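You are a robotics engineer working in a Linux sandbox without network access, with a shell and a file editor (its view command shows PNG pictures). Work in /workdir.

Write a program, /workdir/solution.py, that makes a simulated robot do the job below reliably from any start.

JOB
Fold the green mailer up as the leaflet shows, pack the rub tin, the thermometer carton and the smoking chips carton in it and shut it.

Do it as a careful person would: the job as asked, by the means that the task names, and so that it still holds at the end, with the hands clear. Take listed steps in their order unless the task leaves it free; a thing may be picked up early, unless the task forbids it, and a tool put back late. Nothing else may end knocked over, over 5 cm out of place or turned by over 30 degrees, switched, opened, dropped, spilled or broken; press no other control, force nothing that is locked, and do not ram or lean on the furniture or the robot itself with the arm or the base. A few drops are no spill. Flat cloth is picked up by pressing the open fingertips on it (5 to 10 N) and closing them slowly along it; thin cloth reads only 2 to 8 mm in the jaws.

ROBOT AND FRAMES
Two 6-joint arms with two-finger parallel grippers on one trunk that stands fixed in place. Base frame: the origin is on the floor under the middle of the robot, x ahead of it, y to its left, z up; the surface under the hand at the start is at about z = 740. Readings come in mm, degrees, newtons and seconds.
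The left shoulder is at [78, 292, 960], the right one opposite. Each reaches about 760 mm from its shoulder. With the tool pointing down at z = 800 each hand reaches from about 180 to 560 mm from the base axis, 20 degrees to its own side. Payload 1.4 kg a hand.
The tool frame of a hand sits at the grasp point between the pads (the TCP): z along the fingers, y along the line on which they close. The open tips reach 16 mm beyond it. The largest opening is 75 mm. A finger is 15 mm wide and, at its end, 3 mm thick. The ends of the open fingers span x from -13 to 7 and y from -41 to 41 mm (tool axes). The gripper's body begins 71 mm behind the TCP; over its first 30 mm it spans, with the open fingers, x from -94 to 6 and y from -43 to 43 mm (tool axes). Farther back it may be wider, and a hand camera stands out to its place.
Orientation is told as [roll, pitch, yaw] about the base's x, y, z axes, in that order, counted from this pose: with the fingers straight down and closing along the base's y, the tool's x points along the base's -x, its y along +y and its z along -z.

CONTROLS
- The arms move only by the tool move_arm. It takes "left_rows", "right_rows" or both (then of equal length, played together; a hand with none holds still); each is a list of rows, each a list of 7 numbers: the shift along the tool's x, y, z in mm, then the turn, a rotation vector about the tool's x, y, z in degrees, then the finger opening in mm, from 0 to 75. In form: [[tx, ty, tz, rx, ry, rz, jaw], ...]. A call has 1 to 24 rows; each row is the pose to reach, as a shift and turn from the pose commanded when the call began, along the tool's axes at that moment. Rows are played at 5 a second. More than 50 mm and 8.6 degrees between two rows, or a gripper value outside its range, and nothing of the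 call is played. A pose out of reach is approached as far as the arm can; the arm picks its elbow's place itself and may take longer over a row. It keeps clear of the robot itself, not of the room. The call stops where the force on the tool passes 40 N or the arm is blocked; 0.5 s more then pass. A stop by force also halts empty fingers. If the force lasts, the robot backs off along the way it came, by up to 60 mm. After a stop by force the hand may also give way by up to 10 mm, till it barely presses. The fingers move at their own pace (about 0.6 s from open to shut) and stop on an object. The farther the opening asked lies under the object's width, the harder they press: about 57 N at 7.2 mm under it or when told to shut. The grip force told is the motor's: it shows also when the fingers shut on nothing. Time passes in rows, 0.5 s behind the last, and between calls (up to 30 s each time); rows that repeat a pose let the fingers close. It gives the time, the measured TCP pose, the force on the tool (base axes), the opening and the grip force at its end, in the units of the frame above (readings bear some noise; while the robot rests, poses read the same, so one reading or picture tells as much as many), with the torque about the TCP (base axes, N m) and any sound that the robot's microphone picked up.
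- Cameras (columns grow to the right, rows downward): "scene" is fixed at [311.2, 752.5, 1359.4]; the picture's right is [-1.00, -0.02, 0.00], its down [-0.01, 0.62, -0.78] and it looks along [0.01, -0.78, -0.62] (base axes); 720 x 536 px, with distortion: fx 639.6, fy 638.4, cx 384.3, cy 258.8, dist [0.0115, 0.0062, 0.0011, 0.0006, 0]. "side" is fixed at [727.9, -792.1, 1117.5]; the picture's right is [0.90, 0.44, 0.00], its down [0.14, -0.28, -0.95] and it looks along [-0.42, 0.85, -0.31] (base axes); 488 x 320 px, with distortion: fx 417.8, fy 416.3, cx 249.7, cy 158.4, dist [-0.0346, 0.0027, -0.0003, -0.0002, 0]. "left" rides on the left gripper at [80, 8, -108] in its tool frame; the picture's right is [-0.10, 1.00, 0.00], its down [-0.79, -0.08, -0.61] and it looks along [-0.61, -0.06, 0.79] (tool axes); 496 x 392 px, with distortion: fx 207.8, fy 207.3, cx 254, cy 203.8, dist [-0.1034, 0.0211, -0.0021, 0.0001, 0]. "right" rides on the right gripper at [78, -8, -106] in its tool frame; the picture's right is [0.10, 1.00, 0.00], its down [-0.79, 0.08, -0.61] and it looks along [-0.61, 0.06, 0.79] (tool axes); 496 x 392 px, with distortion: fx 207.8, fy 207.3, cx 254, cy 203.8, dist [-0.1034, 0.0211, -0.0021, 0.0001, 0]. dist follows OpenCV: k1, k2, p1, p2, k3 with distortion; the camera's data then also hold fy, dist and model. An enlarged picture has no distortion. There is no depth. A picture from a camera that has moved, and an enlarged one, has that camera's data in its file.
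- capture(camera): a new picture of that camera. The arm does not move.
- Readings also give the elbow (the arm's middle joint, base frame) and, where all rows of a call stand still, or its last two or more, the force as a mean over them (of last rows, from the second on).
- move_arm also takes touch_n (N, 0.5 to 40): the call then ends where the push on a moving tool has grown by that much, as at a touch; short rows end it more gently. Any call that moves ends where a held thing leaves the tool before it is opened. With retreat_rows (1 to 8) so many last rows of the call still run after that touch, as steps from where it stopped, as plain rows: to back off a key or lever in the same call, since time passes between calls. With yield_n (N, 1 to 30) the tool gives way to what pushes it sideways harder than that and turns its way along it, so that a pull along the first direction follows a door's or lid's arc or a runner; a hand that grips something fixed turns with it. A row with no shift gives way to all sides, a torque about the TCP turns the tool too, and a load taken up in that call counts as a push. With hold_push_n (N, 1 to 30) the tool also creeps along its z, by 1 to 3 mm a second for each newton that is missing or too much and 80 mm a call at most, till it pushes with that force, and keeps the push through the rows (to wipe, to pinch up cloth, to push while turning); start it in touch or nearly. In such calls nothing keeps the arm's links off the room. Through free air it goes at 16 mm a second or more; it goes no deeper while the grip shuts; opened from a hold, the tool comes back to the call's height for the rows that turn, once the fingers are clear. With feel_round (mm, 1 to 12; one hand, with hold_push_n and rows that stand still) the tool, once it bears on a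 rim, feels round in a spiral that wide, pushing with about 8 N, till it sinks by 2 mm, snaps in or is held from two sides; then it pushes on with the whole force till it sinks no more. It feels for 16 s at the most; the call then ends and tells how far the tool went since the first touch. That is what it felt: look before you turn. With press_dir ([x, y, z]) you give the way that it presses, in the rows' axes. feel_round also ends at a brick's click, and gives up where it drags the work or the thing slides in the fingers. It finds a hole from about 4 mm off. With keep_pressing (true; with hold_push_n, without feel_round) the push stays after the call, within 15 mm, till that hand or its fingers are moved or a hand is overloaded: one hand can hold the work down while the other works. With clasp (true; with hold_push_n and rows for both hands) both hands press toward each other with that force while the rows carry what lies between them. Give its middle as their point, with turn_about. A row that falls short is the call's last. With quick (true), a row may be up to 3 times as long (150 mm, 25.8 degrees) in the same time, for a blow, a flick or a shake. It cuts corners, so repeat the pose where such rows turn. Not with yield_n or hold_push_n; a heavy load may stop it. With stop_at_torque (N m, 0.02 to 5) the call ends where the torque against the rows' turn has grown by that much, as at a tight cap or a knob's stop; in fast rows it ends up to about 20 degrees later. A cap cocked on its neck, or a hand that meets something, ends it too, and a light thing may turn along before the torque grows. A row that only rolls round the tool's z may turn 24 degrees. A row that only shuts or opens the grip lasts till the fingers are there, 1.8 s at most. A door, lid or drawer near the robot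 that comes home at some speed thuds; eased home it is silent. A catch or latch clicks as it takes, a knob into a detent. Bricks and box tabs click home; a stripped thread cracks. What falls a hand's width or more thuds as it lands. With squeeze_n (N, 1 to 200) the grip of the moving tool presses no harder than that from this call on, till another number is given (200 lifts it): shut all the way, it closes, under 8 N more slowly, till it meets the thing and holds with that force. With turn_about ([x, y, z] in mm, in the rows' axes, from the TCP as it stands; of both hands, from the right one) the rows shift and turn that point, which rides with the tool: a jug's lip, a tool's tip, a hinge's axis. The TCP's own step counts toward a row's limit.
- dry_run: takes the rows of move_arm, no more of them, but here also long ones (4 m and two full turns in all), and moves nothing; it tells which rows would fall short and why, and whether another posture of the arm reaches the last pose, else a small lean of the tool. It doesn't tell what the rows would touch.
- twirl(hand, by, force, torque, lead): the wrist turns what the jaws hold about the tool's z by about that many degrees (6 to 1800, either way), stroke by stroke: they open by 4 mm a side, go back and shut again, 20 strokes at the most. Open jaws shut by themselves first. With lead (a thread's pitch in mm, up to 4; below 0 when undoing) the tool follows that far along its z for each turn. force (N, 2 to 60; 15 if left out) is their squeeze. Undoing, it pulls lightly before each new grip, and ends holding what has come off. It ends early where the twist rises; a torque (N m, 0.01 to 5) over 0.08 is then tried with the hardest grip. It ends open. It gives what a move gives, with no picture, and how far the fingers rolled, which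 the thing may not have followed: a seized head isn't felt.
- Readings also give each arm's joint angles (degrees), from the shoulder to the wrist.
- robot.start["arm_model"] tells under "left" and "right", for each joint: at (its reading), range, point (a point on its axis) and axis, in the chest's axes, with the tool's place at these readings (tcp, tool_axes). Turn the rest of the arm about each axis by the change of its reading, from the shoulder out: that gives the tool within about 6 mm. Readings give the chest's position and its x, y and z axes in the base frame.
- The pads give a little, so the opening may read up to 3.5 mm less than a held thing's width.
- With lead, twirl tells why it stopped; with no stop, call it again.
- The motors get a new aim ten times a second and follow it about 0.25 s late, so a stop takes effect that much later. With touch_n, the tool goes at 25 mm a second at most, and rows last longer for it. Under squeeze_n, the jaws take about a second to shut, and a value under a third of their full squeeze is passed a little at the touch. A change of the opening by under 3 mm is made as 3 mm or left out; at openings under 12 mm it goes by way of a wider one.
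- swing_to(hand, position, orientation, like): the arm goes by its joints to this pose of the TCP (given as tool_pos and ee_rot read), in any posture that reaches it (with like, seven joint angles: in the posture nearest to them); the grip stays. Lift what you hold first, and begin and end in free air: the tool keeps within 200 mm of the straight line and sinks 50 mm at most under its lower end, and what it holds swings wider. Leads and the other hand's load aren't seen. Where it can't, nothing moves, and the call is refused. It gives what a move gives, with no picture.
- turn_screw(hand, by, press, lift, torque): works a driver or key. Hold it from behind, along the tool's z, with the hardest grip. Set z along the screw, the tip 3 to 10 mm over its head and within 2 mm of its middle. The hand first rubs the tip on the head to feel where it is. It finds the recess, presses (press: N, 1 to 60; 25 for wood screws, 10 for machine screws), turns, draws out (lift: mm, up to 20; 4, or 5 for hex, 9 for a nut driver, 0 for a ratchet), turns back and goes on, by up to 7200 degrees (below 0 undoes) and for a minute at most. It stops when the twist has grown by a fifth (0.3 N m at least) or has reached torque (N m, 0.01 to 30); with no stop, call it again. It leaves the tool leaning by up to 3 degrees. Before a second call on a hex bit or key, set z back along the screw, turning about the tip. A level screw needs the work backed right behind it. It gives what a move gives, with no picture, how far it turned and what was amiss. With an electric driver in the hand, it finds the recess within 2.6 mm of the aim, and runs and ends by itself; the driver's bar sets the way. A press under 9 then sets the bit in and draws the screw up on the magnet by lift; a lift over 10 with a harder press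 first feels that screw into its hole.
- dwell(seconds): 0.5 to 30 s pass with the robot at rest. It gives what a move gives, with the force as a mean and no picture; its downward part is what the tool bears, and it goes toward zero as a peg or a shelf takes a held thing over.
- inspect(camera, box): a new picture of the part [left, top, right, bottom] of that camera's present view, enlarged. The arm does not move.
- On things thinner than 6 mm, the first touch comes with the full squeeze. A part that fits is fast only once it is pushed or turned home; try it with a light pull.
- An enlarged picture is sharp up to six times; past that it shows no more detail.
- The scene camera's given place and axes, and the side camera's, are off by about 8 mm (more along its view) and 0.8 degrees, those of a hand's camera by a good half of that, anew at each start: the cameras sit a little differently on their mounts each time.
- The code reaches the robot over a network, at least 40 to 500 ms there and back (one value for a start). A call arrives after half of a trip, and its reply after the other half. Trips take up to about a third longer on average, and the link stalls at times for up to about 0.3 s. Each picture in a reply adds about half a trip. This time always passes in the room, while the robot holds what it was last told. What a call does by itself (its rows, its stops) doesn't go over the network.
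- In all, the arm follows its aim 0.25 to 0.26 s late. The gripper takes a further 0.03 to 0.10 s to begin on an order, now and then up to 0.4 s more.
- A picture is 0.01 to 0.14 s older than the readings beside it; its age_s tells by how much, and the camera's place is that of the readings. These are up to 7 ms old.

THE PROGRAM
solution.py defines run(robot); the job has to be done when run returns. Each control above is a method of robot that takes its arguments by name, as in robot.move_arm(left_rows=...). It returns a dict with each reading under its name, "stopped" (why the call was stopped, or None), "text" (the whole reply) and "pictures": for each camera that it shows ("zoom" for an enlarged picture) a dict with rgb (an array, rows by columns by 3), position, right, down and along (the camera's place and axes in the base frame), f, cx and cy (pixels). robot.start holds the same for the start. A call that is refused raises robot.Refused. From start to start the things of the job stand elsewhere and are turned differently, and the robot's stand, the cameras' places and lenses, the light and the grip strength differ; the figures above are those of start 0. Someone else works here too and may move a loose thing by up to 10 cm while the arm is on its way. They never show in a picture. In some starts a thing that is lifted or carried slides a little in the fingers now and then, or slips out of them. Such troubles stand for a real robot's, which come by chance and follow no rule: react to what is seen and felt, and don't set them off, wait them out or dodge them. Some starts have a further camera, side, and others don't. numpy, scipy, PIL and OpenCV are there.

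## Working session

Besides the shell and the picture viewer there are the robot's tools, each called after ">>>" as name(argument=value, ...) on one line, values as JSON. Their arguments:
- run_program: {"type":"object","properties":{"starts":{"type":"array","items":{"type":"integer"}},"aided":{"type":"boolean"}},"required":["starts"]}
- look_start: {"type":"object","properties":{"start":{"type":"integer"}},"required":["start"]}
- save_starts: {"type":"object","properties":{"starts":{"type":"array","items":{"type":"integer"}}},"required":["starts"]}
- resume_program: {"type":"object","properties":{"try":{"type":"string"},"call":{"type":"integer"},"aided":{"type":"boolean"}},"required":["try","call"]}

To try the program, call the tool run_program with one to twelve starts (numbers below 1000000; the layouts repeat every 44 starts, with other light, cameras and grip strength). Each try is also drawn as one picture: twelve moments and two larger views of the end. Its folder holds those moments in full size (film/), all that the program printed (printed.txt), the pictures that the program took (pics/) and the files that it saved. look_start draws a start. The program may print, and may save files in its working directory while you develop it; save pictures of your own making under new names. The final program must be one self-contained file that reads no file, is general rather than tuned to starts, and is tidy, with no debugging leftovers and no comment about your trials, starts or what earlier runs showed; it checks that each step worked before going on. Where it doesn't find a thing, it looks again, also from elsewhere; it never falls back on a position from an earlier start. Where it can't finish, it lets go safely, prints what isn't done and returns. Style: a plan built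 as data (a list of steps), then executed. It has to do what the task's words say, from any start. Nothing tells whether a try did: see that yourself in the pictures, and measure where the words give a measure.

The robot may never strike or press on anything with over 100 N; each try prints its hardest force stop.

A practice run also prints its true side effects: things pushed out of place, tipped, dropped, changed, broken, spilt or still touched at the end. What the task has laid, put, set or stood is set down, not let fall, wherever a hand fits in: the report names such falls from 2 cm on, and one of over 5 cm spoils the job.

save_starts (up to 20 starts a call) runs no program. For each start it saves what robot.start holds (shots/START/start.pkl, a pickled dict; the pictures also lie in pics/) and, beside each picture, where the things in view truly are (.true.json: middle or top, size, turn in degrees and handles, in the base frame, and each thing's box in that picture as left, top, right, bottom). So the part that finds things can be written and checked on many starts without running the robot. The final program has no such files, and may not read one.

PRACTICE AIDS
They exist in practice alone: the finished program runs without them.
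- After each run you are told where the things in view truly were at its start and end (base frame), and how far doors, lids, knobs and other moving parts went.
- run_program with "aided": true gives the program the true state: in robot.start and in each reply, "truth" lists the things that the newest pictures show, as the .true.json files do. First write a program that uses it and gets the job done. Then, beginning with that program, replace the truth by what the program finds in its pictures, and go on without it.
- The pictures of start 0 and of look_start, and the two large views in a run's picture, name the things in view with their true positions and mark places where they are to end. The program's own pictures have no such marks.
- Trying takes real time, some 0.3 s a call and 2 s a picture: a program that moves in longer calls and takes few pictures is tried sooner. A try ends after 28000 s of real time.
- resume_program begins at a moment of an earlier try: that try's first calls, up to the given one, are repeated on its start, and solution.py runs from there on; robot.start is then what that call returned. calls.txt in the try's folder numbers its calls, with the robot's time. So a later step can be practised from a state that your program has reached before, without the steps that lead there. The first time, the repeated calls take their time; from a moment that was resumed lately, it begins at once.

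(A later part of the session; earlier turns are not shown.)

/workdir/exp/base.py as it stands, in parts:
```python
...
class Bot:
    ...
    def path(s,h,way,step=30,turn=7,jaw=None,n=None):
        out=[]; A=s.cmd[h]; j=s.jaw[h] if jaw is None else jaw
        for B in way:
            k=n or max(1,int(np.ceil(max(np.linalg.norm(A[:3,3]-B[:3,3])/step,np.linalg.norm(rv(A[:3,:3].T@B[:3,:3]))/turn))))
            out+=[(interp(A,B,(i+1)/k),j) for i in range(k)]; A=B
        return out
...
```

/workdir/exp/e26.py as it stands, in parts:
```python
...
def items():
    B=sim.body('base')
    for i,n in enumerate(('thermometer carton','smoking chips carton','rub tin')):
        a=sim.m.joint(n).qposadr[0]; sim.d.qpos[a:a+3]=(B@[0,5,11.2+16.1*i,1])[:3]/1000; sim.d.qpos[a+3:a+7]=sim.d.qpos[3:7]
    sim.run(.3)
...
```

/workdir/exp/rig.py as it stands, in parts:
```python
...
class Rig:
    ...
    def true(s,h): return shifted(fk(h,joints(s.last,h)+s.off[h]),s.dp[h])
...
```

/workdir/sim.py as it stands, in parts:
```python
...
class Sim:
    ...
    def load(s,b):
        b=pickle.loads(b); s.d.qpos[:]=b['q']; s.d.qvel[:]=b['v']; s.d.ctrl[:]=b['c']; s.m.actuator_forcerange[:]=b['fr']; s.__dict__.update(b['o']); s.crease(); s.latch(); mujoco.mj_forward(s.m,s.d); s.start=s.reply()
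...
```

```bash
cd /workdir && for f in exp/base.py exp/kin.py exp/vis.py exp/model.py exp/fit.py exp/e22.py exp/e23.py exp/e25.py exp/e26.py loc.py box.start mkx.sh mk.sh lg.sh lgs.sh env.py mock.py; do echo "#### $f"; cat $f; done
```

```text
#### exp/base.py
import numpy as np, pickle, time, cv2
from scipy.spatial.transform import Rotation as Rot
np.set_printoptions(precision=1,suppress=True,linewidth=200)
R0=np.diag([-1.,1,-1])
def pose(p,R):
    T=np.eye(4); T[:3,:3]=R; T[:3,3]=p; return T
def rot(ax,deg):
    v={'x':(1,0,0),'y':(0,1,0),'z':(0,0,1)}[ax] if isinstance(ax,str) else np.array(ax)/np.linalg.norm(ax)
    return Rot.from_rotvec(np.array(v,float)*np.radians(deg)).as_matrix()
def rpy(r,p,y): return rot('z',y)@rot('y',p)@rot('x',r)@R0
def read_pose(r,s): return pose(r[s+'_tool_pos'],rpy(*r[s+'_ee_rot']))
def rv(R): return np.degrees(Rot.from_matrix(R).as_rotvec())
def interp(A,B,t):
    return pose(A[:3,3]*(1-t)+B[:3,3]*t, A[:3,:3]@Rot.from_rotvec(np.radians(rv(A[:3,:3].T@B[:3,:3]))*t).as_matrix())
class Bot:
    def __init__(s,robot):
        s.r=robot; s.last=robot.start; s.log=[]
        s.cmd={h:read_pose(robot.start,h) for h in ('left','right')}
        s.jaw={h:(0 if robot.start[h+'_width']<1 else min(75,robot.start[h+'_width'])) for h in ('left','right')}
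    def meas(s,h): return read_pose(s.last,h)
    def rows(s,paths,**kw):
        n=len(next(iter(paths.values())))
        for i in range(0,n,24):
            a={}
            for h,p in paths.items():
                inv=np.linalg.inv(s.cmd[h])
                a[h+'_rows']=[[*map(float,(inv@T)[:3,3]),*map(float,rv((inv@T)[:3,:3])),float(j)] for T,j in p[i:i+24]]
            s.last=s.r.move_arm(**a,**kw)
            if s.last['stopped']:
                print('STOP',s.last['stopped'])
                for h in paths: s.cmd[h]=s.meas(h); s.jaw[h]=paths[h][i:i+24][-1][1]
                return s.last
            for h,p in paths.items(): s.cmd[h],s.jaw[h]=p[i:i+24][-1]
        return s.last
    def path(s,h,way,step=30,turn=7,jaw=None,n=None):
        out=[]; A=s.cmd[h]; j=s.jaw[h] if jaw is None else jaw
        for B in way:
            k=n or max(1,int(np.ceil(max(np.linalg.norm(A[:3,3]-B[:3,3])/step,np.linalg.norm(rv(A[:3,:3].T@B[:3,:3]))/turn))))
            out+=[(interp(A,B,(i+1)/k),j) for i in range(k)]; A=B
        return out
    def go(s,left=None,right=None,step=30,turn=7,jaw=None,hold=0,**kw):
        ps={h:s.path(h,w if isinstance(w,list) else [w],step,turn,jaw) for h,w in (('left',left),('right',right)) if w is not None}
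        n=max(map(len,ps.values()))+hold
        for h in ps: ps[h]+= [ps[h][-1]]*(n-len(ps[h]))
        return s.rows(ps,**kw)
    def show(s,h,tag=''):
        M=s.meas(h); C=s.cmd[h]
        print(tag,h,'t',s.last['time'],'pos',M[:3,3],'err',M[:3,3]-C[:3,3],rv(M[:3,:3]@C[:3,:3].T),'F',s.last.get(h+'_mean force',s.last[h+'_wrist_force']),'q',s.last[h+'_joint angles'],'w',s.last[h+'_width'])
    def angles(s,r=None,tag=''):
        r=r or s.last
        th=r.get('truth',[]); th=th['things'] if isinstance(th,dict) else th
        o=[]
        for t in th:
            if t['name']=='green mailer': o.insert(0,f"M{t['centre']} y{t['yaw']} t{t['tilt']}")
            elif 'now' in t and abs(t['now'])>0.5: o.append(f"{t['name'][13:]}={t['now']}")
        print(tag,'; '.join(o))
    def snap(s,cam,tag='',box=None):
        r=s.r.capture(camera=cam) if box is None else s.r.inspect(camera=cam,box=list(box))
        s.angles(r,tag); return r
def strip(r): return {k:v for k,v in r.items() if k not in('pictures',)}
#### exp/kin.py
SG={'left':1,'right':-1}
LIM=np.array([[-148,173],[-88,118],[2,175],[-88,88],[2,178],[-118,118]],float)
def chain(h):
    s=SG[h]
    pts=np.array([[60,300*s,919],[80,300*s,960],[80,300*s,1224],[325,300*s,1284],[325,300*s,1210],[325,300*s,1210]],float)
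    axs=np.array([[0,0,-s],[0,1,0],[0,1,0],[0,1,0],[s,0,0],[0,0,s]],float)
    return pts,axs
Q0=np.array([0,0,90,0,90,0.]); Q0[3]=90
def rotm(a,deg):
    t=np.radians(deg); K=np.array([[0,-a[2],a[1]],[a[2],0,-a[0]],[-a[1],a[0],0]])
    return np.eye(3)+np.sin(t)*K+(1-np.cos(t))*K@K
def fk(h,q,frames=False):
    pts,axs=chain(h); T=np.eye(4); F=[]
    for p,a,d in zip(pts,axs,np.array(q)-Q0):
        F.append((T[:3,:3]@p+T[:3,3],T[:3,:3]@a))
        R=rotm(a,d); T=T@pose(p-R@p,R)
    T=T@pose([281,300*SG[h],1043.7],R0)
    return (T,F) if frames else T
def ik(h,T):
    s=SG[h]; R=T[:3,:3]; W=T[:3,3]+R@np.array([-44,0,-166.3])
    v=W[:2]-[60,300*s]; az=np.arctan2(v[1],v[0]); u=np.array([np.cos(az),np.sin(az),0]); n=np.array([-u[1],u[0],0])
    z=R[:,2]; d=np.array([z@u,z[2]]); d/=np.linalg.norm(d)
    J=np.array([np.hypot(*v)-20,W[2]-960])-74*d
    L1,L2=264,np.hypot(245,60); D=np.linalg.norm(J)
    c=(L1*L1+D*D-L2*L2)/(2*L1*D)
    if abs(c)>1: return None
    a1=np.arctan2(J[1],J[0])+np.arccos(c); E=L1*np.array([np.cos(a1),np.sin(a1)])
    a2=np.arctan2(*(J-E)[::-1])-np.arctan2(60,245)
    q2=90-np.degrees(a1); q3=90-np.degrees(a2)-q2
    q4=np.degrees(a2)-np.degrees(np.arctan2(d[1],d[0])); q4=(q4+180)%360-180
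    q5=90+s*np.degrees(np.arcsin(z@n))
    q=np.array([-s*np.degrees(az),q2,q3,q4,q5,0.])
    Rr=fk(h,q)[:3,:3].T@R
    q[5]=-s*np.degrees(np.arctan2(Rr[1,0],Rr[0,0]))
    return q
def margin(h,T):
    q=ik(h,T)
    return -99 if q is None else float(min((q-LIM[:,0]).min(),(LIM[:,1]-q).min()))
def joints(r,h): return np.array(r[h+'_joint angles'])[[0,1,3,4,5,6]]
#### exp/vis.py
from scipy.optimize import least_squares
from scipy.spatial import cKDTree
from scipy import ndimage as ndi
HALF=[(0,-112.6),(4,-113.4),(7.4,-115.6),(9.7,-119),(10.5,-123),(91,-123),(91,-121.3),(112.6,-119.6),(137.5,-105.5),(137.5,-59),(133.8,-55.1),(133.8,-53),(165.4,-53),(165.4,-49.2),(240.5,-45.9),(240.5,45.9),(165.4,49.2),(165.4,53),(133.8,53),(133.8,55.1),(137.5,59),(137.5,105.5),(112.6,119.6),(91,121.3),(91,123.7),(82.8,123.7),(82.8,125.4),(96.7,128.4),(110.4,134.8),(127.8,148.7),(144.2,168.8),(144.2,194.8),(83,217),(83,223.7),(77.8,223.7),(77.2,268.4),(75.7,276),(71.4,282.7),(65,287),(57.3,288.6),(0,288.6)]
OUT=np.array(HALF+[(-x,y) for x,y in HALF[-2:0:-1]],float)
def dense(poly,step):
    P=[];N=[]
    for a,b in zip(poly,np.roll(poly,-1,0)):
        L=np.linalg.norm(b-a); k=max(1,int(round(L/step))); t=(b-a)/L
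        for i in range(k): P.append(a+(b-a)*(i+.5)/k); N.append([t[1],-t[0]])
    return np.array(P),np.array(N)
def camK(p):
    return np.array([[p['f'],0,p['cx']],[0,p.get('fy',p['f']),p['cy']],[0,0,1.]]), np.array(p.get('dist',np.zeros(5)),float)
def camT(p):
    u,_,vt=np.linalg.svd(np.stack([p['right'],p['down'],p['along']],1)); return pose(p['position'],u@vt)
def project(p,T,P):
    K,d=camK(p); Q=(np.asarray(P,float).reshape(-1,3)-T[:3,3])@T[:3,:3]
    z=np.maximum(Q[:,2],1); x,y=Q[:,0]/z,Q[:,1]/z; r2=np.minimum(x*x+y*y,4)
    k=1+d[0]*r2+d[1]*r2*r2+d[4]*r2**3
    xd=x*k+2*d[2]*x*y+d[3]*(r2+2*x*x); yd=y*k+d[2]*(r2+2*y*y)+2*d[3]*x*y
    return np.stack([K[0,0]*xd+K[0,2],K[1,1]*yd+K[1,2]],1)
def rays(p,uv):
    K,d=camK(p)
    x=cv2.undistortPointsIter(np.asarray(uv,float).reshape(-1,1,2),K,d,None,None,(3,30,1e-9)).reshape(-1,2)
    return np.c_[x,np.ones(len(x))]
def greenness(rgb):
    f=cv2.GaussianBlur(rgb.astype(np.float32),(0,0),0.7)
    return (f[...,1]-0.75*f[...,0]-0.25*f[...,2])/(f.sum(2)/3+20)
def twist(x): return pose(x[:3],Rot.from_rotvec(np.radians(x[3:6])).as_matrix())
def edge_points(p):
    g=greenness(p['rgb']); m=(g>0.2).astype(np.uint8)
    cs,_=cv2.findContours(m,cv2.RETR_EXTERNAL,cv2.CHAIN_APPROX_NONE)
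    cs=[c[:,0] for c in cs if cv2.contourArea(c)>1500]
    if not cs: return np.zeros((0,2)),np.zeros((0,2))
    uv=np.vstack(cs).astype(float); H,W=m.shape
    uv=uv[(uv[:,0]>3)&(uv[:,1]>3)&(uv[:,0]<W-4)&(uv[:,1]<H-4)]
    sm=cv2.GaussianBlur(m.astype(np.float32),(0,0),2); gy,gx=np.gradient(sm)
    at=lambda im,q: ndi.map_coordinates(im,[q[...,1],q[...,0]],order=1,mode='nearest')
    n=-np.stack([at(gx,uv),at(gy,uv)],1); n/=np.linalg.norm(n,axis=1,keepdims=True)+1e-9
    f=p['rgb'].astype(np.float32); lin=f[...,1]-0.75*f[...,0]-0.25*f[...,2]; lum=f.mean(2)
    ts=np.arange(-3,3.01,.5); q=uv[:,None]+ts[None,:,None]*n[:,None]
    pr=at(lin,q); hi=pr[:,:2].mean(1); lo=pr[:,-2:].mean(1)
    fr=np.clip((pr-lo[:,None])/np.maximum(hi-lo,1)[:,None],0,1)
    off=-3.25+0.5*fr.sum(1)
    ok=(at(lum,uv+5*n)>0.62*at(lum,uv-4*n))&(hi-lo>6)
    return (uv+off[:,None]*n)[ok],n[ok]
OP,ON=dense(OUT,1.0); OT=cKDTree(OP)
def fit_cam(p,T0,scales=(40,20,8,3,1.2,0.7)):
    uv,n=edge_points(p); d=rays(p,uv); d2=rays(p,uv+n); T=T0.copy()
    def hit(T,d):
        w=d@T[:3,:3].T; t=(3-T[2,3])/np.minimum(w[:,2],-1e-3); return T[:2,3]+w[:,:2]*t[:,None],t
    for s in scales:
        for it in range(4):
            P,t=hit(T,d); nn=hit(T,d2)[0]-P
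            tg=np.c_[-n[:,1],n[:,0]]; tt=hit(T,rays(p,uv+tg))[0]-P; nrm=np.c_[tt[:,1],-tt[:,0]]; nrm*=np.sign((nrm*nn).sum(1))[:,None]; nrm/=np.linalg.norm(nrm,axis=1,keepdims=True)+1e-9
            dd,ii=cKDTree(np.c_[OP,ON*s]).query(np.c_[P,nrm*s])
            mmpx=np.maximum(np.abs((nn*nrm).sum(1)),1e-3)
            ok=(t<700)&((nrm*ON[ii]).sum(1)>0.6)&(np.linalg.norm(P-OP[ii],axis=1)<3*s*np.maximum(mmpx,1)+1)
            if ok.sum()<30: return T,0,None
            def res(x):
                Q,_=hit(T@twist(x),d[ok]); return ((Q-OP[ii[ok]])*ON[ii[ok]]).sum(1)/mmpx[ok]
            r0=res(np.zeros(6)); J=np.stack([(res(np.eye(6)[k]*1e-3)-r0)/1e-3 for k in range(6)],1)
            w=1/(1+(r0/s)**2); A=J.T@(J*w[:,None]); 
            x=-np.linalg.solve(A+np.diag([1,1,1,9,9,9])*s*s*0.02,J.T@(w*r0)); T=T@twist(x)
    inl=np.abs(r0)<1.0
    return T,int(inl.sum()),dict(A=A,rms=float(np.std(r0[inl])),n=len(uv),uv=uv,P=hit(T,d[ok])[0],ii=ii[ok],r=r0,mmpx=mmpx[ok])
#### exp/model.py
def _mir(P): return [(-x,y) for x,y in P[::-1]]
def _sym(P): return P+_mir(P)
# name: parent, hinge point, outward direction, outline in the flat blank
PANELS={'base':(None,None,None,_sym([(93.2,-51.5),(93.2,51.5)])),
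 'fw':('base',(0,-51.5),(0,-1),_sym([(90,-123),(90,-51.5)])),
 'bw':('base',(0,51.5),(0,1),_sym([(90,51.5),(90,122.5)])),
 'l':('bw',(0,122.5),(0,1),_sym([(82,122.5),(82,222.2)])),
 'tf':('l',(0,222.2),(0,1),_sym([(77.7,222.2),(77.2,268.4),(75.7,276),(71.4,282.7),(65,287),(57.3,288.6)]))}
for _s,_n in ((1,'r'),(-1,'l')):
    for _k,_par,_x,_P in (('fe','fw',90,[(90,-121.3),(112.6,-119.6),(137.5,-105.5),(137.5,-59),(133.8,-55.1),(90,-55.1)]),
      ('be','bw',90,[(90,55.1),(133.8,55.1),(137.5,59),(137.5,105.5),(112.6,119.6),(90,121.3)]),
      ('lw','l',82,[(82,125.2),(96.7,128.4),(110.4,134.8),(127.8,148.7),(144.2,168.8),(144.2,194.8),(82,217.3)]),
      ('ow','base',93.2,[(93.2,-53),(164.3,-53),(164.3,53),(93.2,53)]),
      ('wt',_n+'ow',164.3,[(164.3,-49.2),(171.2,-49),(171.2,49),(164.3,49.2)]),
      ('iw',_n+'wt',171.2,[(171.2,-49),(240.5,-45.9),(240.5,45.9),(171.2,49)])):
        PANELS[_n+_k]=(_par,(_s*_x,0),(_s,0),_P if _s>0 else _mir(_P))
def frames(ang):
    F={'base':np.eye(4)}
    for n,(par,p,u,_) in PANELS.items():
        if par:
            R=rotm(np.array([u[1],-u[0],0.]),ang.get(n,0)); c=np.array([*p,1.5]); F[n]=F[par]@pose(c-R@c,R)
    return F
#### exp/fit.py
NAMES=list(PANELS); HINGES=NAMES[1:]
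def lineage(n): return [] if n=='base' else [n]+lineage(PANELS[n][0])
MOVES=np.array([[j in lineage(n) for j in HINGES] for n in NAMES])
def _samples():
    P=[];N=[];K=[]
    for k,n in enumerate(NAMES):
        p,nn=dense(np.array(PANELS[n][3],float),3.0); P+=list(p);N+=list(nn);K+=[k]*len(p)
    return np.array(P),np.array(N),np.array(K)
EP,EN,EK=_samples()
def at(im,q): return ndi.map_coordinates(im,[q[...,1],q[...,0]],order=1,mode='nearest')
class View:
    def __init__(s,p,T,pivot=None,slack=(2.5,.8)):
        s.p=p; s.T=T; s.pivot=T[:3,3] if pivot is None else pivot; s.slack=slack
        f=cv2.GaussianBlur(p['rgb'].astype(np.float32),(0,0),0.7); s.lin=f[...,1]-0.75*f[...,0]-0.25*f[...,2]
        s.g=np.clip((s.lin/(f.mean(2)+20)-.1)/.2,0,1); s.lum=f.mean(2)
        s.gy,s.gx=np.gradient(cv2.GaussianBlur(s.g,(0,0),1.2))
def covered(C,P,Fs):
    """Whether the rays from C through the points P meet a panel."""
    hit=np.zeros(len(P),bool)
    for n,F in Fs.items():
        c=(C-F[:3,3])@F[:3,:3]; d=(P-C)@F[:3,:3]; A=np.array(PANELS[n][3],float); D=np.roll(A,-1,0)-A
        t=((3. if c[2]>1.5 else 0.)-c[2])/np.where(np.abs(d[:,2])<1e-6,1e-6,d[:,2]); Q=c[:2]+d[:,:2]*t[:,None]
        hit|=(t>0)&(D[:,0]*(Q[:,None,1]-A[:,1])-D[:,1]*(Q[:,None,0]-A[:,0])>=0).all(1)
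    return hit
def silhouette(v,T,Fs):
    """Points of the model's outline as the camera at T (box frame) sees it: place, panel, pixel, outward normal."""
    M=np.array([Fs[n] for n in NAMES])[EK]; R=M[:,:3,:3]; C=T[:3,3]
    h=((C-M[:,:3,3])*R[:,:,2]).sum(1)-1.5
    P=np.einsum('nij,nj->ni',R,np.c_[EP,np.where(h>0,3.,0.)])+M[:,:3,3]
    N=np.einsum('nij,nj->ni',R[:,:,:2],EN); Q=(P-C)@T[:3,:3]; u=project(v.p,T,P); H,W=v.g.shape; dist=np.linalg.norm(Q,axis=1)
    ok=(Q[:,2]>15)&(np.hypot(Q[:,0],Q[:,1])<1.7*Q[:,2])&(u[:,0]>3)&(u[:,1]>3)&(u[:,0]<W-4)&(u[:,1]<H-4)&(np.abs(h)>.1*dist)
    P,N,R,u,dist,k=P[ok],N[ok],R[ok],u[ok],dist[ok],EK[ok]
    tg=np.cross(R[:,:,2],N); m=np.cross(tg,P-C); m/=np.linalg.norm(m,axis=1)[:,None]; m*=np.sign((m*N).sum(1))[:,None]
    px=(dist/v.p['f'])[:,None]; ok=~covered(C,P+m*px*1.5,Fs)&~covered(C,P+m*px*4,Fs)
    P,k,u,tg,m=P[ok],k[ok],u[ok],tg[ok],m[ok]
    t=project(v.p,T,P+tg)-u; size=np.linalg.norm(t,axis=1); n=np.c_[t[:,1],-t[:,0]]/size[:,None]; n*=np.sign((n*(project(v.p,T,P+m)-u)).sum(1))[:,None]
    return P,k,u,n,np.clip(size,.2,1.5)
def match(v,u,n,reach):
    """Distance along each normal to the nearest edge of the green card that runs the same way."""
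    ts=np.arange(-reach,reach+.1,1.); q=u[:,None]+ts[None,:,None]*n[:,None]; H,W=v.g.shape
    gx,gy=at(v.gx,q),at(v.gy,q); d=-(gx*n[:,:1]+gy*n[:,1:]); g=at(v.g,q)
    cross=(g[:,:-1]>=.5)&(g[:,1:]<.5)&(d[:,1:]>.07)&(d[:,1:]>.85*np.hypot(gx,gy)[:,1:])&(q[:,1:].min(2)>2)&(q[:,1:,0]<W-3)&(q[:,1:,1]<H-3)
    i=np.where(cross,np.abs(ts[:-1]+.5),1e3).argmin(1); ok=cross.any(1); t=ts[i]+.5
    pr=at(v.lin,u[:,None]+(t[:,None]+np.arange(-3,3.01,.5))[...,None]*n[:,None]); hi=pr[:,:2].mean(1); lo=pr[:,-2:].mean(1)
    return t-3.25+.5*np.clip((pr-lo[:,None])/np.maximum(hi-lo,1)[:,None],0,1).sum(1),ok&(hi-lo>3)
def fit_model(views,B,ang,free={},slack=(8,3),scales=(12,6,3,1.5,.8)):
    """Fits the mailer's place, the hinges in free (name: spread) and the small errors of the cameras' places."""
    js=[HINGES.index(n) for n in free]; na=3+len(js); x=np.zeros(na+6*len(views))
    sig=np.r_[slack[0],slack[0],slack[1],list(free.values()),[t for v in views for t in np.repeat(v.slack,3)]]
    def unpack():
        A=dict(ang); A.update({n:ang.get(n,0)+x[3+i] for i,n in enumerate(free)}); Ds=[]
        for i,v in enumerate(views):
            D=twist(x[na+6*i:na+6*i+6]); D[:3,3]+=v.pivot-D[:3,:3]@v.pivot; Ds.append(D)
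        return B@twist([x[0],x[1],0,0,0,x[2]]),A,Ds
    for sc in scales:
        for it in range(3):
            Bn,A,Ds=unpack(); Fs=frames(A); iB=np.linalg.inv(Bn); Hs=np.diag(1/sig**2); g=-x/sig**2; good=np.zeros(len(NAMES)); seen=np.zeros(len(NAMES))
            for i,(v,D) in enumerate(zip(views,Ds)):
                T=iB@D@v.T; P,k,u,n,w=silhouette(v,T,Fs)
< truncated lines 252-275 >
...ang(o)); b.pic(az=180); b.at=45; under(b,h,o); b.save('under'+h[0]); t0=.3
    for t in (2,4,5,6,7,8,9,10):
        ws=side(h,[SW(x) for x in np.arange(t,t0,-1/3)[::-1]]); b.to(**{h:ws},step=14,hold=1); t0=t; log(t,b.rel(h,ws[-1].pt),b.ang(h))
        if t in(6,9): log(b.ang('scene'))
    T=ws[-1].T; b.save('rolled'); b.to(**{h:T},jaw=0,hold=3,squeeze_n=8); log(b.rel(h),b.ang(h))
    for fx,fz in ((0,8),(0,16),(6,16),(6,24),(0,0)): b.to(**{h:Way(T,[-SG[h]*fx,0,-fz])},step=5,hold=1); log(fx,fz,b.rel(h),b.ang(h))
    b.to(**{h:b.now(h)},jaw=40,hold=2); lift(b,h,90); park(b,h); log(b.ang(h),'|',b.ang('scene')); b.save('side'+h[0])
def rest(b):
    lift(b,'left',70); park(b,'left'); ears(b); roll(b,'right','left')
def pinches(b):
    b.to(left=lean([-210,0,110],30,0,0),right=lean([130,-60,90],0,0,150))
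    pinch(b,'right',[108,-120],-90,180,36); b.to(right=[shifted(b.goal['right'],[5,10,25]),hand([150,0,70],0,0,180)],step=15); b.A['fw']=13
    b.look('left',fw=4); hold(b,'left'); log(b.ang('right')); b.save('g')
    pinch(b,'right',[108,120],90,180,48,fw=3)
    b.to(right=[shifted(b.goal['right'],[5,-15,25]),hand([170,40,70],120,48,130)],step=15); b.A['bw']=13; b.save('h')
def walls(b):
    b.to(right=[hand([185,150,70],160,60,75),hand([125,245,50],155,60,75),W(6,x=105)],jaw=0,hold=2); b.look('right',bw=5); b.ref=b.true('left'),b.B
    b.to(right=[W(2.5,x=100),W(2.5,x=60)],step=12); log(b.ang('right'))
    for a0,a1 in ((7,50),(50,95),(95,130)): b.to(right=[W(t,x=np.interp(t,[10,40],[60,48])) for t in np.linspace(a0,a1,7)],step=20,hold=1); follow(b,'left'); log(b.rel('right'),b.B[:2,3],b.ang('right'))
    b.to(right=[W(a,r,x) for a,r,x in ((128,160,48),(130,125,45),(135,80,40))],step=15,hold=1); log(b.rel('right'),b.ang('right'))
    bear(b,'right',1,15)
    b.to(right=[W(t,90,45) for t in (140,125,110)]+[W(100,150),W(90),W(75)],step=25); b.to(right=W(75,x=175)); b.to(right=lean([170,-10,150],-15,0,170),hold=3); b.A.update(bw=85,rbe=-10,lbe=-10)
    b.look('right','scene',fw=3,bw=8,l=8,rbe=8,lbe=8)
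    drag(b,'left',place(405,5)); log(b.ang('right')); b.look('right','scene',fw=3,bw=3); b.save('i'); x=-10
    a0=b.A['fw']; w=FW(a0,out=8,x=x); b.to(right=[shifted(w.T,[40,0,90]),shifted(w.T,[0,0,20])],hold=2); b.look('right',fw=2,bw=3); a0=max(7,b.A['fw']); w=FW(a0,out=8,x=x)
    b.exact('right',w.T,w.pt); b.to(right=FW(a0,0,x=x),step=5,hold=1)
    for t0,t1 in ((a0,50),(50,130)): b.to(right=[FW(t,np.interp(t,[a0,a0+25,50,90],[1,4.5,4.5,3]),x=np.interp(t,[80,130],[x,-10])) for t in np.linspace(t0,t1,11)[1:]],step=10,hold=1); log(b.rel('right',PT),b.ang('right')); b.pic()
    bear(b,'right',-1,21)
    b.to(right=[FW(t,0,x=-10) for t in np.linspace(135,70,6)],step=15); b.to(right=lean([60,-85,120],-28,15,180)); b.to(right=lean([150,-10,130],-15,0,170),hold=3); b.A.update(fw=85,rfe=-20,lfe=-20)
    b.look('right','scene',fw=8,bw=8,l=8,rfe=8,lfe=8,rbe=8,lbe=8)
    b.save('k')
def run(robot):
    b=Rig(robot,STATE); pinches(b); walls(b); rest(b)
#### exp/e23.py
MUTE=r'[LR](tip|mid|root).\|(fw|base|.iw|.ow)|.[fb]e\|.(ow|wt|iw)'
def park(b,h): go(b,h,lean([185,-40,150],-15,0,160),hold=4); b.settle(h)
def roll(b,h,o):
    b.look(o,fw=3,bw=3,l=3); wallclamp(b,o); log('clamp',b.rel(o),b.ang(o)); under(b,h,o); t0=.3
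    for t in (4,7,10):
        ws=side(h,[SW(x) for x in np.arange(t,t0,-1/3)[::-1]]); b.to(**{h:ws},step=14,hold=1); t0=t; log(t,b.rel(h,ws[-1].pt),b.ang(h))
    T=ws[-1].T; b.to(**{h:T},jaw=0,hold=3,squeeze_n=8); log(b.rel(h),b.ang(h))
    b.to(**{h:Way(T,[0,0,-8])},step=5,hold=1); b.to(**{h:T},jaw=40,hold=2); lift(b,h,90,(0,-30)); park(b,h); log(b.ang(h)); b.A.update({h[0]+'ow':90,h[0]+'wt':82,h[0]+'iw':98})
def sides(b):
    b.cmd={h:read_pose(b.last,h) for h in SG}; b.A.update(row=90,rwt=82,riw=98,fw=88,bw=88); unclamp(b,'left',80); park(b,'left'); roll(b,'left','right'); b.save('box')
def flaps(b):
    b.look('left','scene',l=4,bw=2,tf=3); tuck(b,'left'); b.look('scene',l=6,tf=10); wing(b,'left'); park(b,'left'); unclamp(b,'right',80); park(b,'right'); b.save('wl')
    b.look('left',l=5,tf=8); wallclamp(b,'left'); wing(b,'right'); park(b,'right'); unclamp(b,'left',40); park(b,'left'); b.look('right','scene',l=6,tf=10); b.save('wr')
def run(robot):
    b=Rig(robot,STATE)
    if "low" not in b.A: sides(b)
    if "rlw" not in b.A: flaps(b)
    shut(b,"right")
def old():
    b=Rig(robot,STATE); sides(b); flaps(b); shut(b,'right')
#### exp/e25.py
DIG=1
def trial(b,h,E,az,xaz,name,upto,S=8,P=30,gap=2.5,pre=0):
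    u=np.r_[cs(az),0]; sg=np.sign(np.r_[cs(xaz+90),0]@u)
    OU=np.array([.5,37.5*sg,16]); IN=np.array([.5,-39*sg,16]); p=np.r_[E,0]+gap*u
    O=lambda z: hand([p[0],p[1],z],az,-3,xaz,OU)
    q=p-76.3*u
    I=lambda t,f,pt=IN: Way(hand([q[0],q[1],5.5],az,t,xaz,IN),[0,0,-f],pt)
    b.to(**{h:O(14)},hold=3,jaw=75); b.look(h,pt=OU,slack=(15,4),**{name:2})
    b.exact(h,O(8),OU,axes=(1,1,0))
    b.to(**{h:[I(-3,0,TIP),I(-3,4,TIP),I(-3,12,TIP)]},hold=1,step=4); t0=np.degrees(np.arcsin(b.now(h)[:3,2]@u))
    b.to(**{h:I(t0-pre,P)},hold=2,step=10); o=f'{name} pre{pre} t0 {t0:.1f} {b.rel(h,IN)}:'
    for ts,s in (([0,0,0],4),([1,2,3,4,5],4),([5,5,7,9],S),(np.arange(12,upto+1,3),S)):
        if len(ts)==0: break
        b.to(**{h:[I(t0-pre+t,P) for t in ts]},hold=1,jaw=50,squeeze_n=s); b.truth(b.last)
        o+=f" {np.degrees(np.arcsin(b.now(h)[:3,2]@u))-t0:.1f}:w{b.last[h+'_width']:.1f}:{b.TA.get(name,0):.0f}"
    log(o,'g',b.last[h+'_gripper_force'])
    if upto<12: b.to(**{h:I(t0+2,P)},hold=1); b.to(**{h:I(t0+2,3)},jaw=75,hold=1); b.to(**{h:O(20)})
    else: b.to(**{h:I(t0+upto,6)},jaw=75,hold=1); b.to(**{h:shifted(b.goal[h],np.array([5,0,25])-12*u)},step=15); b.A[name]=13
def run(robot):
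    b=Rig(robot,fresh(robot)); calibrate(b,truthB(robot.start)); b.to(left=lean([-210,0,110],30,0,0),right=lean([130,-60,90],0,0,150))
    for pre in (0,1,-1): trial(b,'right',[108,-120],-90,180,'fw',9,pre=pre)
    trial(b,'right',[108,-120],-90,180,'fw',39)
    b.to(right=hand([110,0,60],0,0,180))
    for pre in (0,1,-1): trial(b,'right',[108,120],90,180,'bw',9,pre=pre)
    trial(b,'right',[108,120],90,180,'bw',51,S=9)
#### exp/e26.py
MUTE=r'[fb]e\|.(ow|wt|iw)|base\||thermo|smoking\|rub|rub\|smok|bw\|.[iw][wt]|fw\|.[iw][wt]'
def park(b,*hs): b.to(**{h:side(h,lean([185,-40,150],-15,0,160)) for h in hs},hold=4); [b.settle(h) for h in hs]
def both(b,w,**k): return b.to(left=side('left',w),right=side('right',w),**k)
def tuck1(b,h,top=82):
    A=dict(b.A); G=lambda a,out=0,f=0: Way(TK(dict(A,l=A.get('l',0)+np.interp(a,[0,60],[0,-2])),a,out,slant=45),f*np.array([0,.35,-1]))
    go(b,h,G(0,70),jaw=40); go(b,h,G(0),hold=1); go(b,h,G(0),jaw=0,squeeze_n=25,hold=3); log('grasp',b.rel(h),b.ang('scene'))
    for a0,a1 in((0,30),(30,top)): go(b,h,[G(a,0,np.interp(a,[0,15],[2,5])) for a in np.linspace(a0,a1,int((a1-a0)/7))],hold=1); log('bent',b.rel(h),b.ang('scene'))
    b.pic(az=0,at=(0,0,120))
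    go(b,h,[G(a,0,np.interp(a,[42,top],[0,5])) for a in np.linspace(top,42,7)]); go(b,h,G(42),jaw=40,hold=2); go(b,h,G(42,65)); b.A["tf"]=40; log('rest',b.ang(h))
def WK(A,a,out=0,f=0,slant=20):
    F=frames(dict(A,rlw=a))['rlw']; R=F[:3,:3]@rot('z',slant)@np.array([[0,0,-1.],[-1,0,0],[0,1,0]])
    return Way(pose((F@[122,176,1.5,1])[:3]-R@(TIP+[0,0,out]),R),[0,0,-f])
def WG(A,a,f=0,gap=0,r=43,out=0):
    p,n=on(dict(A,rlw=a),'rlw',82+r,168,0); L=frames(A)['l']; p=p-n*(1.5+gap); d=(p-(L@[0,168,0,1])[:3])@L[:3,2]
    jaw=np.clip(d+np.interp(a,[90,120,170],[12,3,-2]),7,58) if a>=90 else 56
    R=L[:3,:3]@rot('x',-90)@hand([0,0,0],180,78,180)[:3,:3]; pt=np.array([.5,(jaw/2+1.6)*-np.sign(R[1,1]),17])
    return Way(pose(p+[out,0,out*.3]-R@pt,R),[-f,0,-.3*f],pt,jaw)
def wings(b,top=172):
    A=dict(b.A); both(b,WK(A,0,60),jaw=40); both(b,WK(A,0),hold=1); both(b,WK(A,0),jaw=0,squeeze_n=20,hold=3); log('grasp',b.rel('left'),b.rel('right'),b.ang('scene')); b.pic(az=-90,at=(0,0,100),fov=600)
    both(b,[WK(A,a,f=1) for a in np.linspace(0,94,14)],hold=1); log('bent',b.rel('left'),b.rel('right'),b.ang('scene')); b.pic(az=-90,at=(0,0,100),fov=600)
    both(b,[WK(A,a) for a in np.linspace(94,48,7)]); both(b,WK(A,48),jaw=30,hold=2); both(b,WK(A,48,50)); log('rest',b.ang('scene'))
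    both(b,WG(A,46,out=45),hold=2); b.look('left','right',l=4,rlw=6,llw=6); A=dict(b.A); both(b,WG(A,46,0,6),hold=1,squeeze_n=15)
    for t0,t1 in ((46,90),(90,130),(130,top)): both(b,[WG(A,t,np.interp(t,[46,90,130,150,170],[0,2.8,3.5,3,0])) for t in np.linspace(t0,t1,6)],step=10,hold=2); log('wing',b.rel('left'),b.rel('right'),b.ang('scene')); b.pic(az=-60,el=40,at=(0,0,100))
    both(b,WG(A,top),jaw=0,hold=2); log(b.ang('scene'))
    both(b,[WG(A,t,0) for t in np.linspace(160,90,6)]+[WG(A,90,out=70)],step=15); b.A.update(rlw=92,llw=92); log('wings',b.ang('scene'))
def items():
    B=sim.body('base')
    for i,n in enumerate(('thermometer carton','smoking chips carton','rub tin')):
        a=sim.m.joint(n).qposadr[0]; sim.d.qpos[a:a+3]=(B@[0,5,11.2+16.1*i,1])[:3]/1000; sim.d.qpos[a+3:a+7]=sim.d.qpos[3:7]
    sim.run(.3)
def run(robot):
    b=Rig(robot,STATE)
    if 'tf' not in b.A:
        if 'sim' in globals(): items()
        park(b,'left','right'); b.look('left','scene',l=4,bw=2,tf=3); tuck1(b,'left'); park(b,'left'); b.save('t1')
    if 'rlw' not in b.A: b.look('left','right',l=4,tf=6); wings(b); park(b,'left','right'); b.save('w')
#### loc.py
# usage: loc.py START exp/eN.py [key=value...]   START = real state file (flat blank) or loc/NAME snapshot
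import sys,time,re; from sim import *
def setup(start,exp,seed=None,quiet=False,**P):
    G={}; os.chdir('/workdir/loc')
    for f in ('base','kin','vis','model','fit','rig'): exec(compile(open(f'/workdir/exp/{f}.py').read(),f,'exec'),G)
    if start.endswith('.state'):
        exec(open('/workdir/'+start).read(),G); st=G['STATE']; sim=Sim({h:np.array(v) for h,v in st['off'].items()},**P); B=np.array(st['B']); B[2,3]=740; sim.place(B,st.get('A',{}),st['cmd'],st['jaw'])
    elif start.startswith('new:'):
        A=eval('dict('+start[4:]+')'); B=pose([A.pop('x',392),A.pop('y',5),740],rot('z',A.pop('yaw',-90))); cmd={h:G['hand']([330,230*SG[h],900],0,10,-20*SG[h]) for h in SG}; jaw={h:0. for h in SG}
        G['STATE']=dict(B=B,A={k:np.ravel(v)[0] for k,v in A.items()},cmd=cmd,jaw=jaw,off={h:np.zeros(6) for h in SG}); sim=Sim(**P); sim.place(B,A,cmd,jaw); sim.run(1.); sim.touched()
    else:
        G['STATE'],b=pickle.load(open(f'/workdir/loc/{start}.pkl','rb')); sim=Sim(**P); sim.load(b)
    rng=np.random.default_rng(seed); noise=0 if seed is None else 1; sim.lines=[]
    def log(*a):
        l=re.sub(r'\[ +','[',re.sub(r'(?<=\S)  +',' ',' '.join(map(str,a))))
        if l.startswith((' exact','  exact','  press')): return
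        c=sim.touched(G.get('MUTE','^$')); l+=(' {'+c+'}' if c else ''); sim.lines.append(l)
        if not quiet: print(l)
    def look(s,*cams,pt=None,slack=None,**free):
        B=sim.body('base'); s.B=pose([*(B[:2,3]+noise*rng.normal(size=2)*1.2),740],rot('z',np.degrees(np.arctan2(B[1,0],B[0,0]))+noise*rng.normal()*.5)); A=sim.angles()
        s.A.update({n:A[n]+noise*rng.normal()*1.5 for n in free}); s.last=sim.reply()
    def save(s,name):
        st={k:({h:np.array(x).tolist() for h,x in v.items()} if isinstance(v,dict) else v.tolist()) for k,v in s.__dict__.items() if k in('off','X','B','cmd','jaw','dp','A','TA')}
        if seed is None: pickle.dump((st,sim.dump()),open(f'/workdir/loc/{name}.pkl','wb'))
        log('SAVED',name,round(sim.d.time),s.ang())
    shown={}
    def ang(s,cam=None):
        A=sim.angles(); B=sim.body('base'); A.update(x=B[0,3],y=B[1,3],yaw=np.degrees(np.arctan2(B[1,0],B[0,0])),tilt=np.degrees(np.arccos(min(1,B[2,2]))))
        o=[n for n in A if abs(A[n]-shown.get(n,0))>1.5]; shown.update({n:A[n] for n in o}); return ' '.join(f'{n}={A[n]:.0f}' for n in o)
    G['Rig'].ang=ang
    G['STATE']['dp']={h:[0,0,0] for h in SG}; G['log']=log; G['Rig'].look=look; G['Rig'].save=save; G['Rig'].pic=lambda s,*a,**k: None if quiet else sim.view(*a,**k); G['sim']=sim
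    exec(compile(open('/workdir/'+exp).read(),exp,'exec'),G); return sim,G
if __name__=='__main__':
    sim,G=setup(sys.argv[1],sys.argv[2],**{a.split('=')[0]:eval(a.split('=')[1]) for a in sys.argv[3:]}); t=time.time()
    try: G['run'](sim)
    except RuntimeError as e: print('ERR',e)
    print('real',round(time.time()-t),'sim',round(sim.d.time))
    if sim.film: sim.sheet()
#### box.start
new:x=430,fw=89,bw=89,rfe=89,lfe=89,rbe=89,lbe=89,row=90,low=90,rwt=90,lwt=90,riw=90,liw=90
#### mkx.sh
#!/bin/bash
# usage: mkx.sh statefile expfile
cd /workdir; ./mk.sh exp/base.py exp/kin.py exp/vis.py exp/model.py exp/fit.py exp/rig.py "$@" && python3 mock.py | tail -${N:-8}
#### mk.sh
#!/bin/bash
cat "$@" > solution.py; python3 -m py_compile solution.py
#### lg.sh
#!/bin/bash
cd /workdir; d=$(ls -d runs/* | tail -1); echo $d
python3 - $d ${1:-200} <<'P'
import sys,re
d=sys.argv[1]; calls=[l.split() for l in open(d+'/calls.txt')]
for l in open(d+'/log.txt'):
    l=re.sub(r'\[ +','[',re.sub(r'(?<=\S)  +',' ',l.rstrip()))
    if l.startswith('SAVED'):
        t=float(l.split()[-1]); c=[c[0] for c in calls if abs(float(c[1])-t)<.051]; l+=' call '+(c[-1] if c else '?')
    print(l[:int(sys.argv[2])])
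P
#### lgs.sh
#!/bin/bash
# usage: lgs.sh [grep -v pattern] [width]: logs of all starts of the last run
cd /workdir; n=$(ls runs | tail -1 | cut -d_ -f1)
for d in runs/${n}_*; do echo "== $d"; grep -v "${1:-^$}" $d/log.txt | sed 's/  */ /g; s/\[ /[/g' | cut -c1-${2:-170}; done
#### env.py
import os
for _f in ('base','kin','vis','model','fit','rig'):
    _s=open(f'/workdir/exp/{_f}.py').read().replace("open('log.txt','a')","open('/tmp/log.txt','a')"); exec(_s)
#### mock.py
# dry check of solution.py with an ideal arm: reports IK/limit/row errors only
import sys,numpy as np,os
os.chdir('/tmp'); open('log.txt','w').close()
exec(open('/workdir/solution.py').read())
class Mock:
    def __init__(s):
        s.T={h:np.array(STATE['cmd'][h]) for h in SG}; s.w=dict(STATE['jaw']); s.t=0; s.start=s.rep(); s.m=99
    def rep(s):
        r={'stopped':None,'text':'','time':s.t,'truth':[]}
        for h in SG:
            e=Rot.from_matrix(s.T[h][:3,:3]@R0.T).as_euler('xyz',degrees=True); q=ik(h,s.T[h])
            r.update({h+'_tool_pos':s.T[h][:3,3],h+'_ee_rot':e,h+'_width':s.w[h],h+'_wrist_force':[0,0,0],h+'_gripper_force':0,h+'_joint angles':np.insert(q,2,0)})
        return r
    def move_arm(s,**k):
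        for h in SG:
            A=s.T[h]; q0=ik(h,A)
            for row in k.get(h+'_rows',[]):
                T=A@twist(np.array(row[:6])); q=ik(h,T)
                if margin(h,T)<1: print('BAD',h,T[:3,3],q)
                elif np.abs(q-q0).max()>25: print('JUMP',h,T[:3,3],q0,q)
                s.T[h]=T; s.w[h]=row[6]; q0=q if q is not None else q0
        return s.rep()
    def capture(s,**k): return s.rep()
    inspect=dwell=capture
def fix(*a,**k): pass
Rig.look=lambda *a,**k: None
run(Mock()); print('mock ok')
```

```bash
cd /workdir && sed -n 58,80p exp/fit.py; echo; head -14 exp/e22.py; python3 - <<'E'
import json
t=json.load(open('/workdir/shots/16/pics/000_scene.true.json')) if __import__('os').path.exists('/workdir/shots/16/pics/000_scene.true.json') else None
import glob; print(glob.glob('/workdir/shots/16/*'),glob.glob('/workdir/shots/16/*/*'))
print(json.dumps(t)[:2500])
E
```

```text
            for i,(v,D) in enumerate(zip(views,Ds)):
                T=iB@D@v.T; P,k,u,n,w=silhouette(v,T,Fs)
                if len(P)<5: continue
                r,ok=match(v,u,n,int(2.5*sc+2)); hit=ok&(np.abs(r)<1.3)
                good+=np.bincount(k,hit,len(NAMES)); seen+=np.bincount(k,None,len(NAMES))
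                P,k,u,n,w,r=P[ok],k[ok],u[ok],n[ok],w[ok],r[ok]
                G=np.stack([((project(v.p,T,P+e*.1)-u)*n).sum(1)/.1 for e in np.eye(3)],1); J=np.zeros((len(P),len(x))); rad=np.pi/180
                J[:,:2]=G[:,:2]; J[:,2]=np.cross(P,G)[:,2]*rad
                for c,j in enumerate(js):
                    par,p,d,_=PANELS[HINGES[j]]; F=Fs[par]
                    J[:,3+c]=MOVES[k,j]*(np.cross(P-(F@[*p,1.5,1])[:3],G)@(F[:3,:3]@[d[1],-d[0],0]))*rad
                Gw=G@Bn[:3,:3].T; J[:,na+6*i:na+6*i+3]=-Gw; J[:,na+6*i+3:na+6*i+6]=-np.cross(P@Bn[:3,:3].T+Bn[:3,3]-v.pivot,Gw)*rad
                w=w/(1+(r/sc)**2)**2/(2*max(sc/2,.8))**2; Hs+=J.T@(J*w[:,None]); g+=J.T@(w*r)
            x+=np.linalg.solve(Hs,g)
    Bn,A,Ds=unpack(); sd=np.sqrt(np.diag(np.linalg.inv(Hs)))
    return dict(B=Bn,ang=A,D=Ds,good=dict(zip(NAMES,good)),seen=dict(zip(NAMES,seen)),n=int(good.sum()),of=int(seen.sum()),sd=dict(zip(free,sd[3:na])),sdB=sd[:3],cost=float((x**2/sig**2).sum()))

MUTE=r'[LR](tip|mid).\|(fw|base|.iw)'
def park(b,h): go(b,h,lean([175,-30,135],-15,0,160),hold=3)
def ears(b):
    for h,o in (('right','left'),('left','right')):
        b.look(o,fw=5); clamp(b,o); log('clamp',b.rel(o)); b.look(h,bw=5,l=3,**{h[0]+'fe':10,h[0]+'be':10})
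        ear(b,h,1); ear(b,h,-1); park(b,h); b.A.update({h[0]+'fe':88,h[0]+'be':85}); b.look(h,bw=5)
        unclamp(b,o); park(b,o); b.A['fw']=86; b.save('ears'+h[0])
def roll(b,h,o):
    b.look(o,fw=5,bw=8,l=3); earclamp(b,o); log('earclamp',b.rel(o),b.ang(o)); b.pic(az=180); b.at=45; under(b,h,o); b.save('under'+h[0]); t0=.3
    for t in (2,4,5,6,7,8,9,10):
        ws=side(h,[SW(x) for x in np.arange(t,t0,-1/3)[::-1]]); b.to(**{h:ws},step=14,hold=1); t0=t; log(t,b.rel(h,ws[-1].pt),b.ang(h))
        if t in(6,9): log(b.ang('scene'))
    T=ws[-1].T; b.save('rolled'); b.to(**{h:T},jaw=0,hold=3,squeeze_n=8); log(b.rel(h),b.ang(h))
    for fx,fz in ((0,8),(0,16),(6,16),(6,24),(0,0)): b.to(**{h:Way(T,[-SG[h]*fx,0,-fz])},step=5,hold=1); log(fx,fz,b.rel(h),b.ang(h))
['/workdir/shots/16/start.pkl', '/workdir/shots/16/pics'] ['/workdir/shots/16/pics/000_scene.png', '/workdir/shots/16/pics/000_left.json', '/workdir/shots/16/pics/000_left.png', '/workdir/shots/16/pics/000_side.true.json', '/workdir/shots/16/pics/000_scene.json', '/workdir/shots/16/pics/000_scene.true.json', '/workdir/shots/16/pics/000_right.true.json', '/workdir/shots/16/pics/000_right.png', '/workdir/shots/16/pics/000_left.true.json', '/workdir/shots/16/pics/000_side.json', '/workdir/shots/16/pics/000_right.json', '/workdir/shots/16/pics/000_side.png']
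{"time_s": 0.0, "things": [{"name": "green mailer", "centre": [384.0, 6.0, 741.0], "size": [186.0, 103.0, 3.0], "yaw": -92.0, "tilt": 0, "foot_top_z": [740.0, 743.0], "box": [276, 268, 348, 346]}, {"name": "rub tin", "centre": [377.0, 312.0, 748.0], "size": [95.0, 56.0, 16.0], "yaw": 58.0, "tilt": 0, "foot_top_z": [740.0, 756.0], "box": [287, 188, 336, 221]}, {"name": "green mailer inside", "top": [388.0, 6.0, 743.0], "size": [142.0, 76.0], "yaw": -92.0}, {"name": "thermometer carton", "centre": [599.0, -280.0, 748.0], "size": [125.0, 42.0, 16.0], "yaw": 98.0, "tilt": 0, "foot_top_z": [740.0, 756.0], "box": [459, 395, 529, 492]}, {"name": "smoking chips carton", "centre": [612.0, 310.0, 748.0], "size": [105.0, 54.0, 16.0], "yaw": -140.0, "tilt": 0, "foot_top_z": [740.0, 756.0], "box": [402, 184, 457, 218]}, {"name": "green mailer left wall top", "centre": [391.0, 174.0, 741.0], "moves": "turns", "axis": [1.0, -0.04, 0.0], "pivot": [391.0, 171.0, 741.0], "now": -0.0, "shut_open": [90.0, 0.0], "box": [292, 243, 347, 246]}, {"name": "green mailer left outer wall", "centre": [389.0, 135.0, 741.0], "moves": "turns", "axis": [1.0, -0.04, 0.0], "pivot": [388.0, 100.0, 741.0], "now": -0.0, "shut_open": [90.0, 0.0], "box": [287, 245, 348, 270]}, {"name": "green mailer left inner wall", "centre": [393.0, 212.0, 741.0], "handles": [[394.0, 239.0, 741.0]], "moves": "turns", "axis": [1.0, -0.04, 0.0], "pivot": [391.0, 177.0, 741.0], "now": -0.0, "shut_open": [90.0, 0.0], "box": [292, 223, 347, 244]}, {"name": "green mailer left front ear", "centre": [303.0, 123.0, 741.0], "handles": [[308.0, 139.0, 741.0]], "moves": "turns", "axis": [1.0, -0.04, 0.0], "pivot": [300.0, 100.0, 741.0], "now": -0.0, "shut_open": [90.0, 0.0], "box": [246, 255, 287, 272]}, {"name": "green mailer right front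 ear", "centre": [294.0, -103.0, 741.0], "handles": [[297.0, -119.0, 741.0]], "moves": "turns", "axis": [-1.0, 0.04, 0.0], "pivot": [293.0, -80.0, 741.0], "now": -0.0, "shut_open": [90.0, 0.0], "box": [227, 344, 274, 370]}, {"name": "green mailer left back ear", "centre": [474.0, 116.0, 741.0], "handles": [[471.0, 132.0, 741.0]], "moves": "turns", "axis": [1.0, -0.04, 0.0], "pivot": [476.0, 93.0, 741.0], "now": 0.0, "shut_open": [90.0, 0.0], "box": [350, 253, 389, 269]}, {"name": "green mailer front wall", "centre": [297.0, 10.0, 741.0], "moves": "turns", "axis": [0.04, 1.0, 0.0], "pivot": [333.0, 9.0, 741.0], "now": 0.0, "shut_open": [90.0, 0.0], "box": [227, 271, 287, 347]}, {"name": "gr
```

```bash
cd /workdir && python3 - <<'E'
import json
t=json.load(open('/workdir/shots/16/pics/000_scene.true.json'))
for x in t['things'][11:]: print({k:v for k,v in x.items() if k not in('box','moves','axis')})
E
ls v | head -50; ls -la runs/034_start16 | head -30
```

```text
{'name': 'green mailer front wall', 'centre': [297.0, 10.0, 741.0], 'pivot': [333.0, 9.0, 741.0], 'now': 0.0, 'shut_open': [90.0, 0.0]}
{'name': 'green mailer right outer wall', 'centre': [379.0, -122.0, 741.0], 'pivot': [380.0, -87.0, 741.0], 'now': -0.0, 'shut_open': [90.0, 0.0]}
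{'name': 'green mailer right wall top', 'centre': [377.0, -161.0, 741.0], 'pivot': [377.0, -158.0, 741.0], 'now': -0.0, 'shut_open': [90.0, 0.0]}
{'name': 'green mailer back wall', 'centre': [471.0, 3.0, 741.0], 'pivot': [436.0, 4.0, 741.0], 'now': -0.0, 'shut_open': [90.0, 0.0]}
{'name': 'green mailer right inner wall', 'centre': [376.0, -199.0, 741.0], 'handles': [[374.0, -227.0, 741.0]], 'pivot': [377.0, -164.0, 741.0], 'now': -0.0, 'shut_open': [90.0, 0.0]}
a.png
b.png
g.png
grid0.png
grid1.png
grid2.png
sim.png
top0.png
top1.png
top2.png
total 1496
drwxr-xr-x  4 agent agent    4096 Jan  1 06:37 .
drwxr-xr-x 45 agent agent    4096 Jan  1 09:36 ..
-rw-r--r--  1 agent agent    4112 Jan  1  1970 calls.txt
-rw-r--r--  1 agent agent    2160 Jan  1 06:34 earsl.state
-rw-r--r--  1 agent agent    2194 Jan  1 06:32 earsr.state
drwxr-xr-x  2 agent agent    4096 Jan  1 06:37 film
-rw-r--r--  1 agent agent 1424812 Jan  1  1970 film.png
-rw-r--r--  1 agent agent    2026 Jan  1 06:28 g.state
-rw-r--r--  1 agent agent    2059 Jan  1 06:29 h.state
-rw-r--r--  1 agent agent    2187 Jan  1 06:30 i.state
-rw-r--r--  1 agent agent    2245 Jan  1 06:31 k.state
-rw-r--r--  1 agent agent    7444 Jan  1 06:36 log.txt
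drwxr-xr-x  2 agent agent    4096 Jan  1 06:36 pics
-rw-r--r--  1 agent agent       0 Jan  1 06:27 printed.txt
-rw-r--r--  1 agent agent    2138 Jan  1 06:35 rolled.state
-rw-r--r--  1 agent agent    2159 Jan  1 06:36 sider.state
-rw-r--r--  1 agent agent   35736 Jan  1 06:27 solution.py
-rw-r--r--  1 agent agent    2159 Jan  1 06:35 underr.state
```

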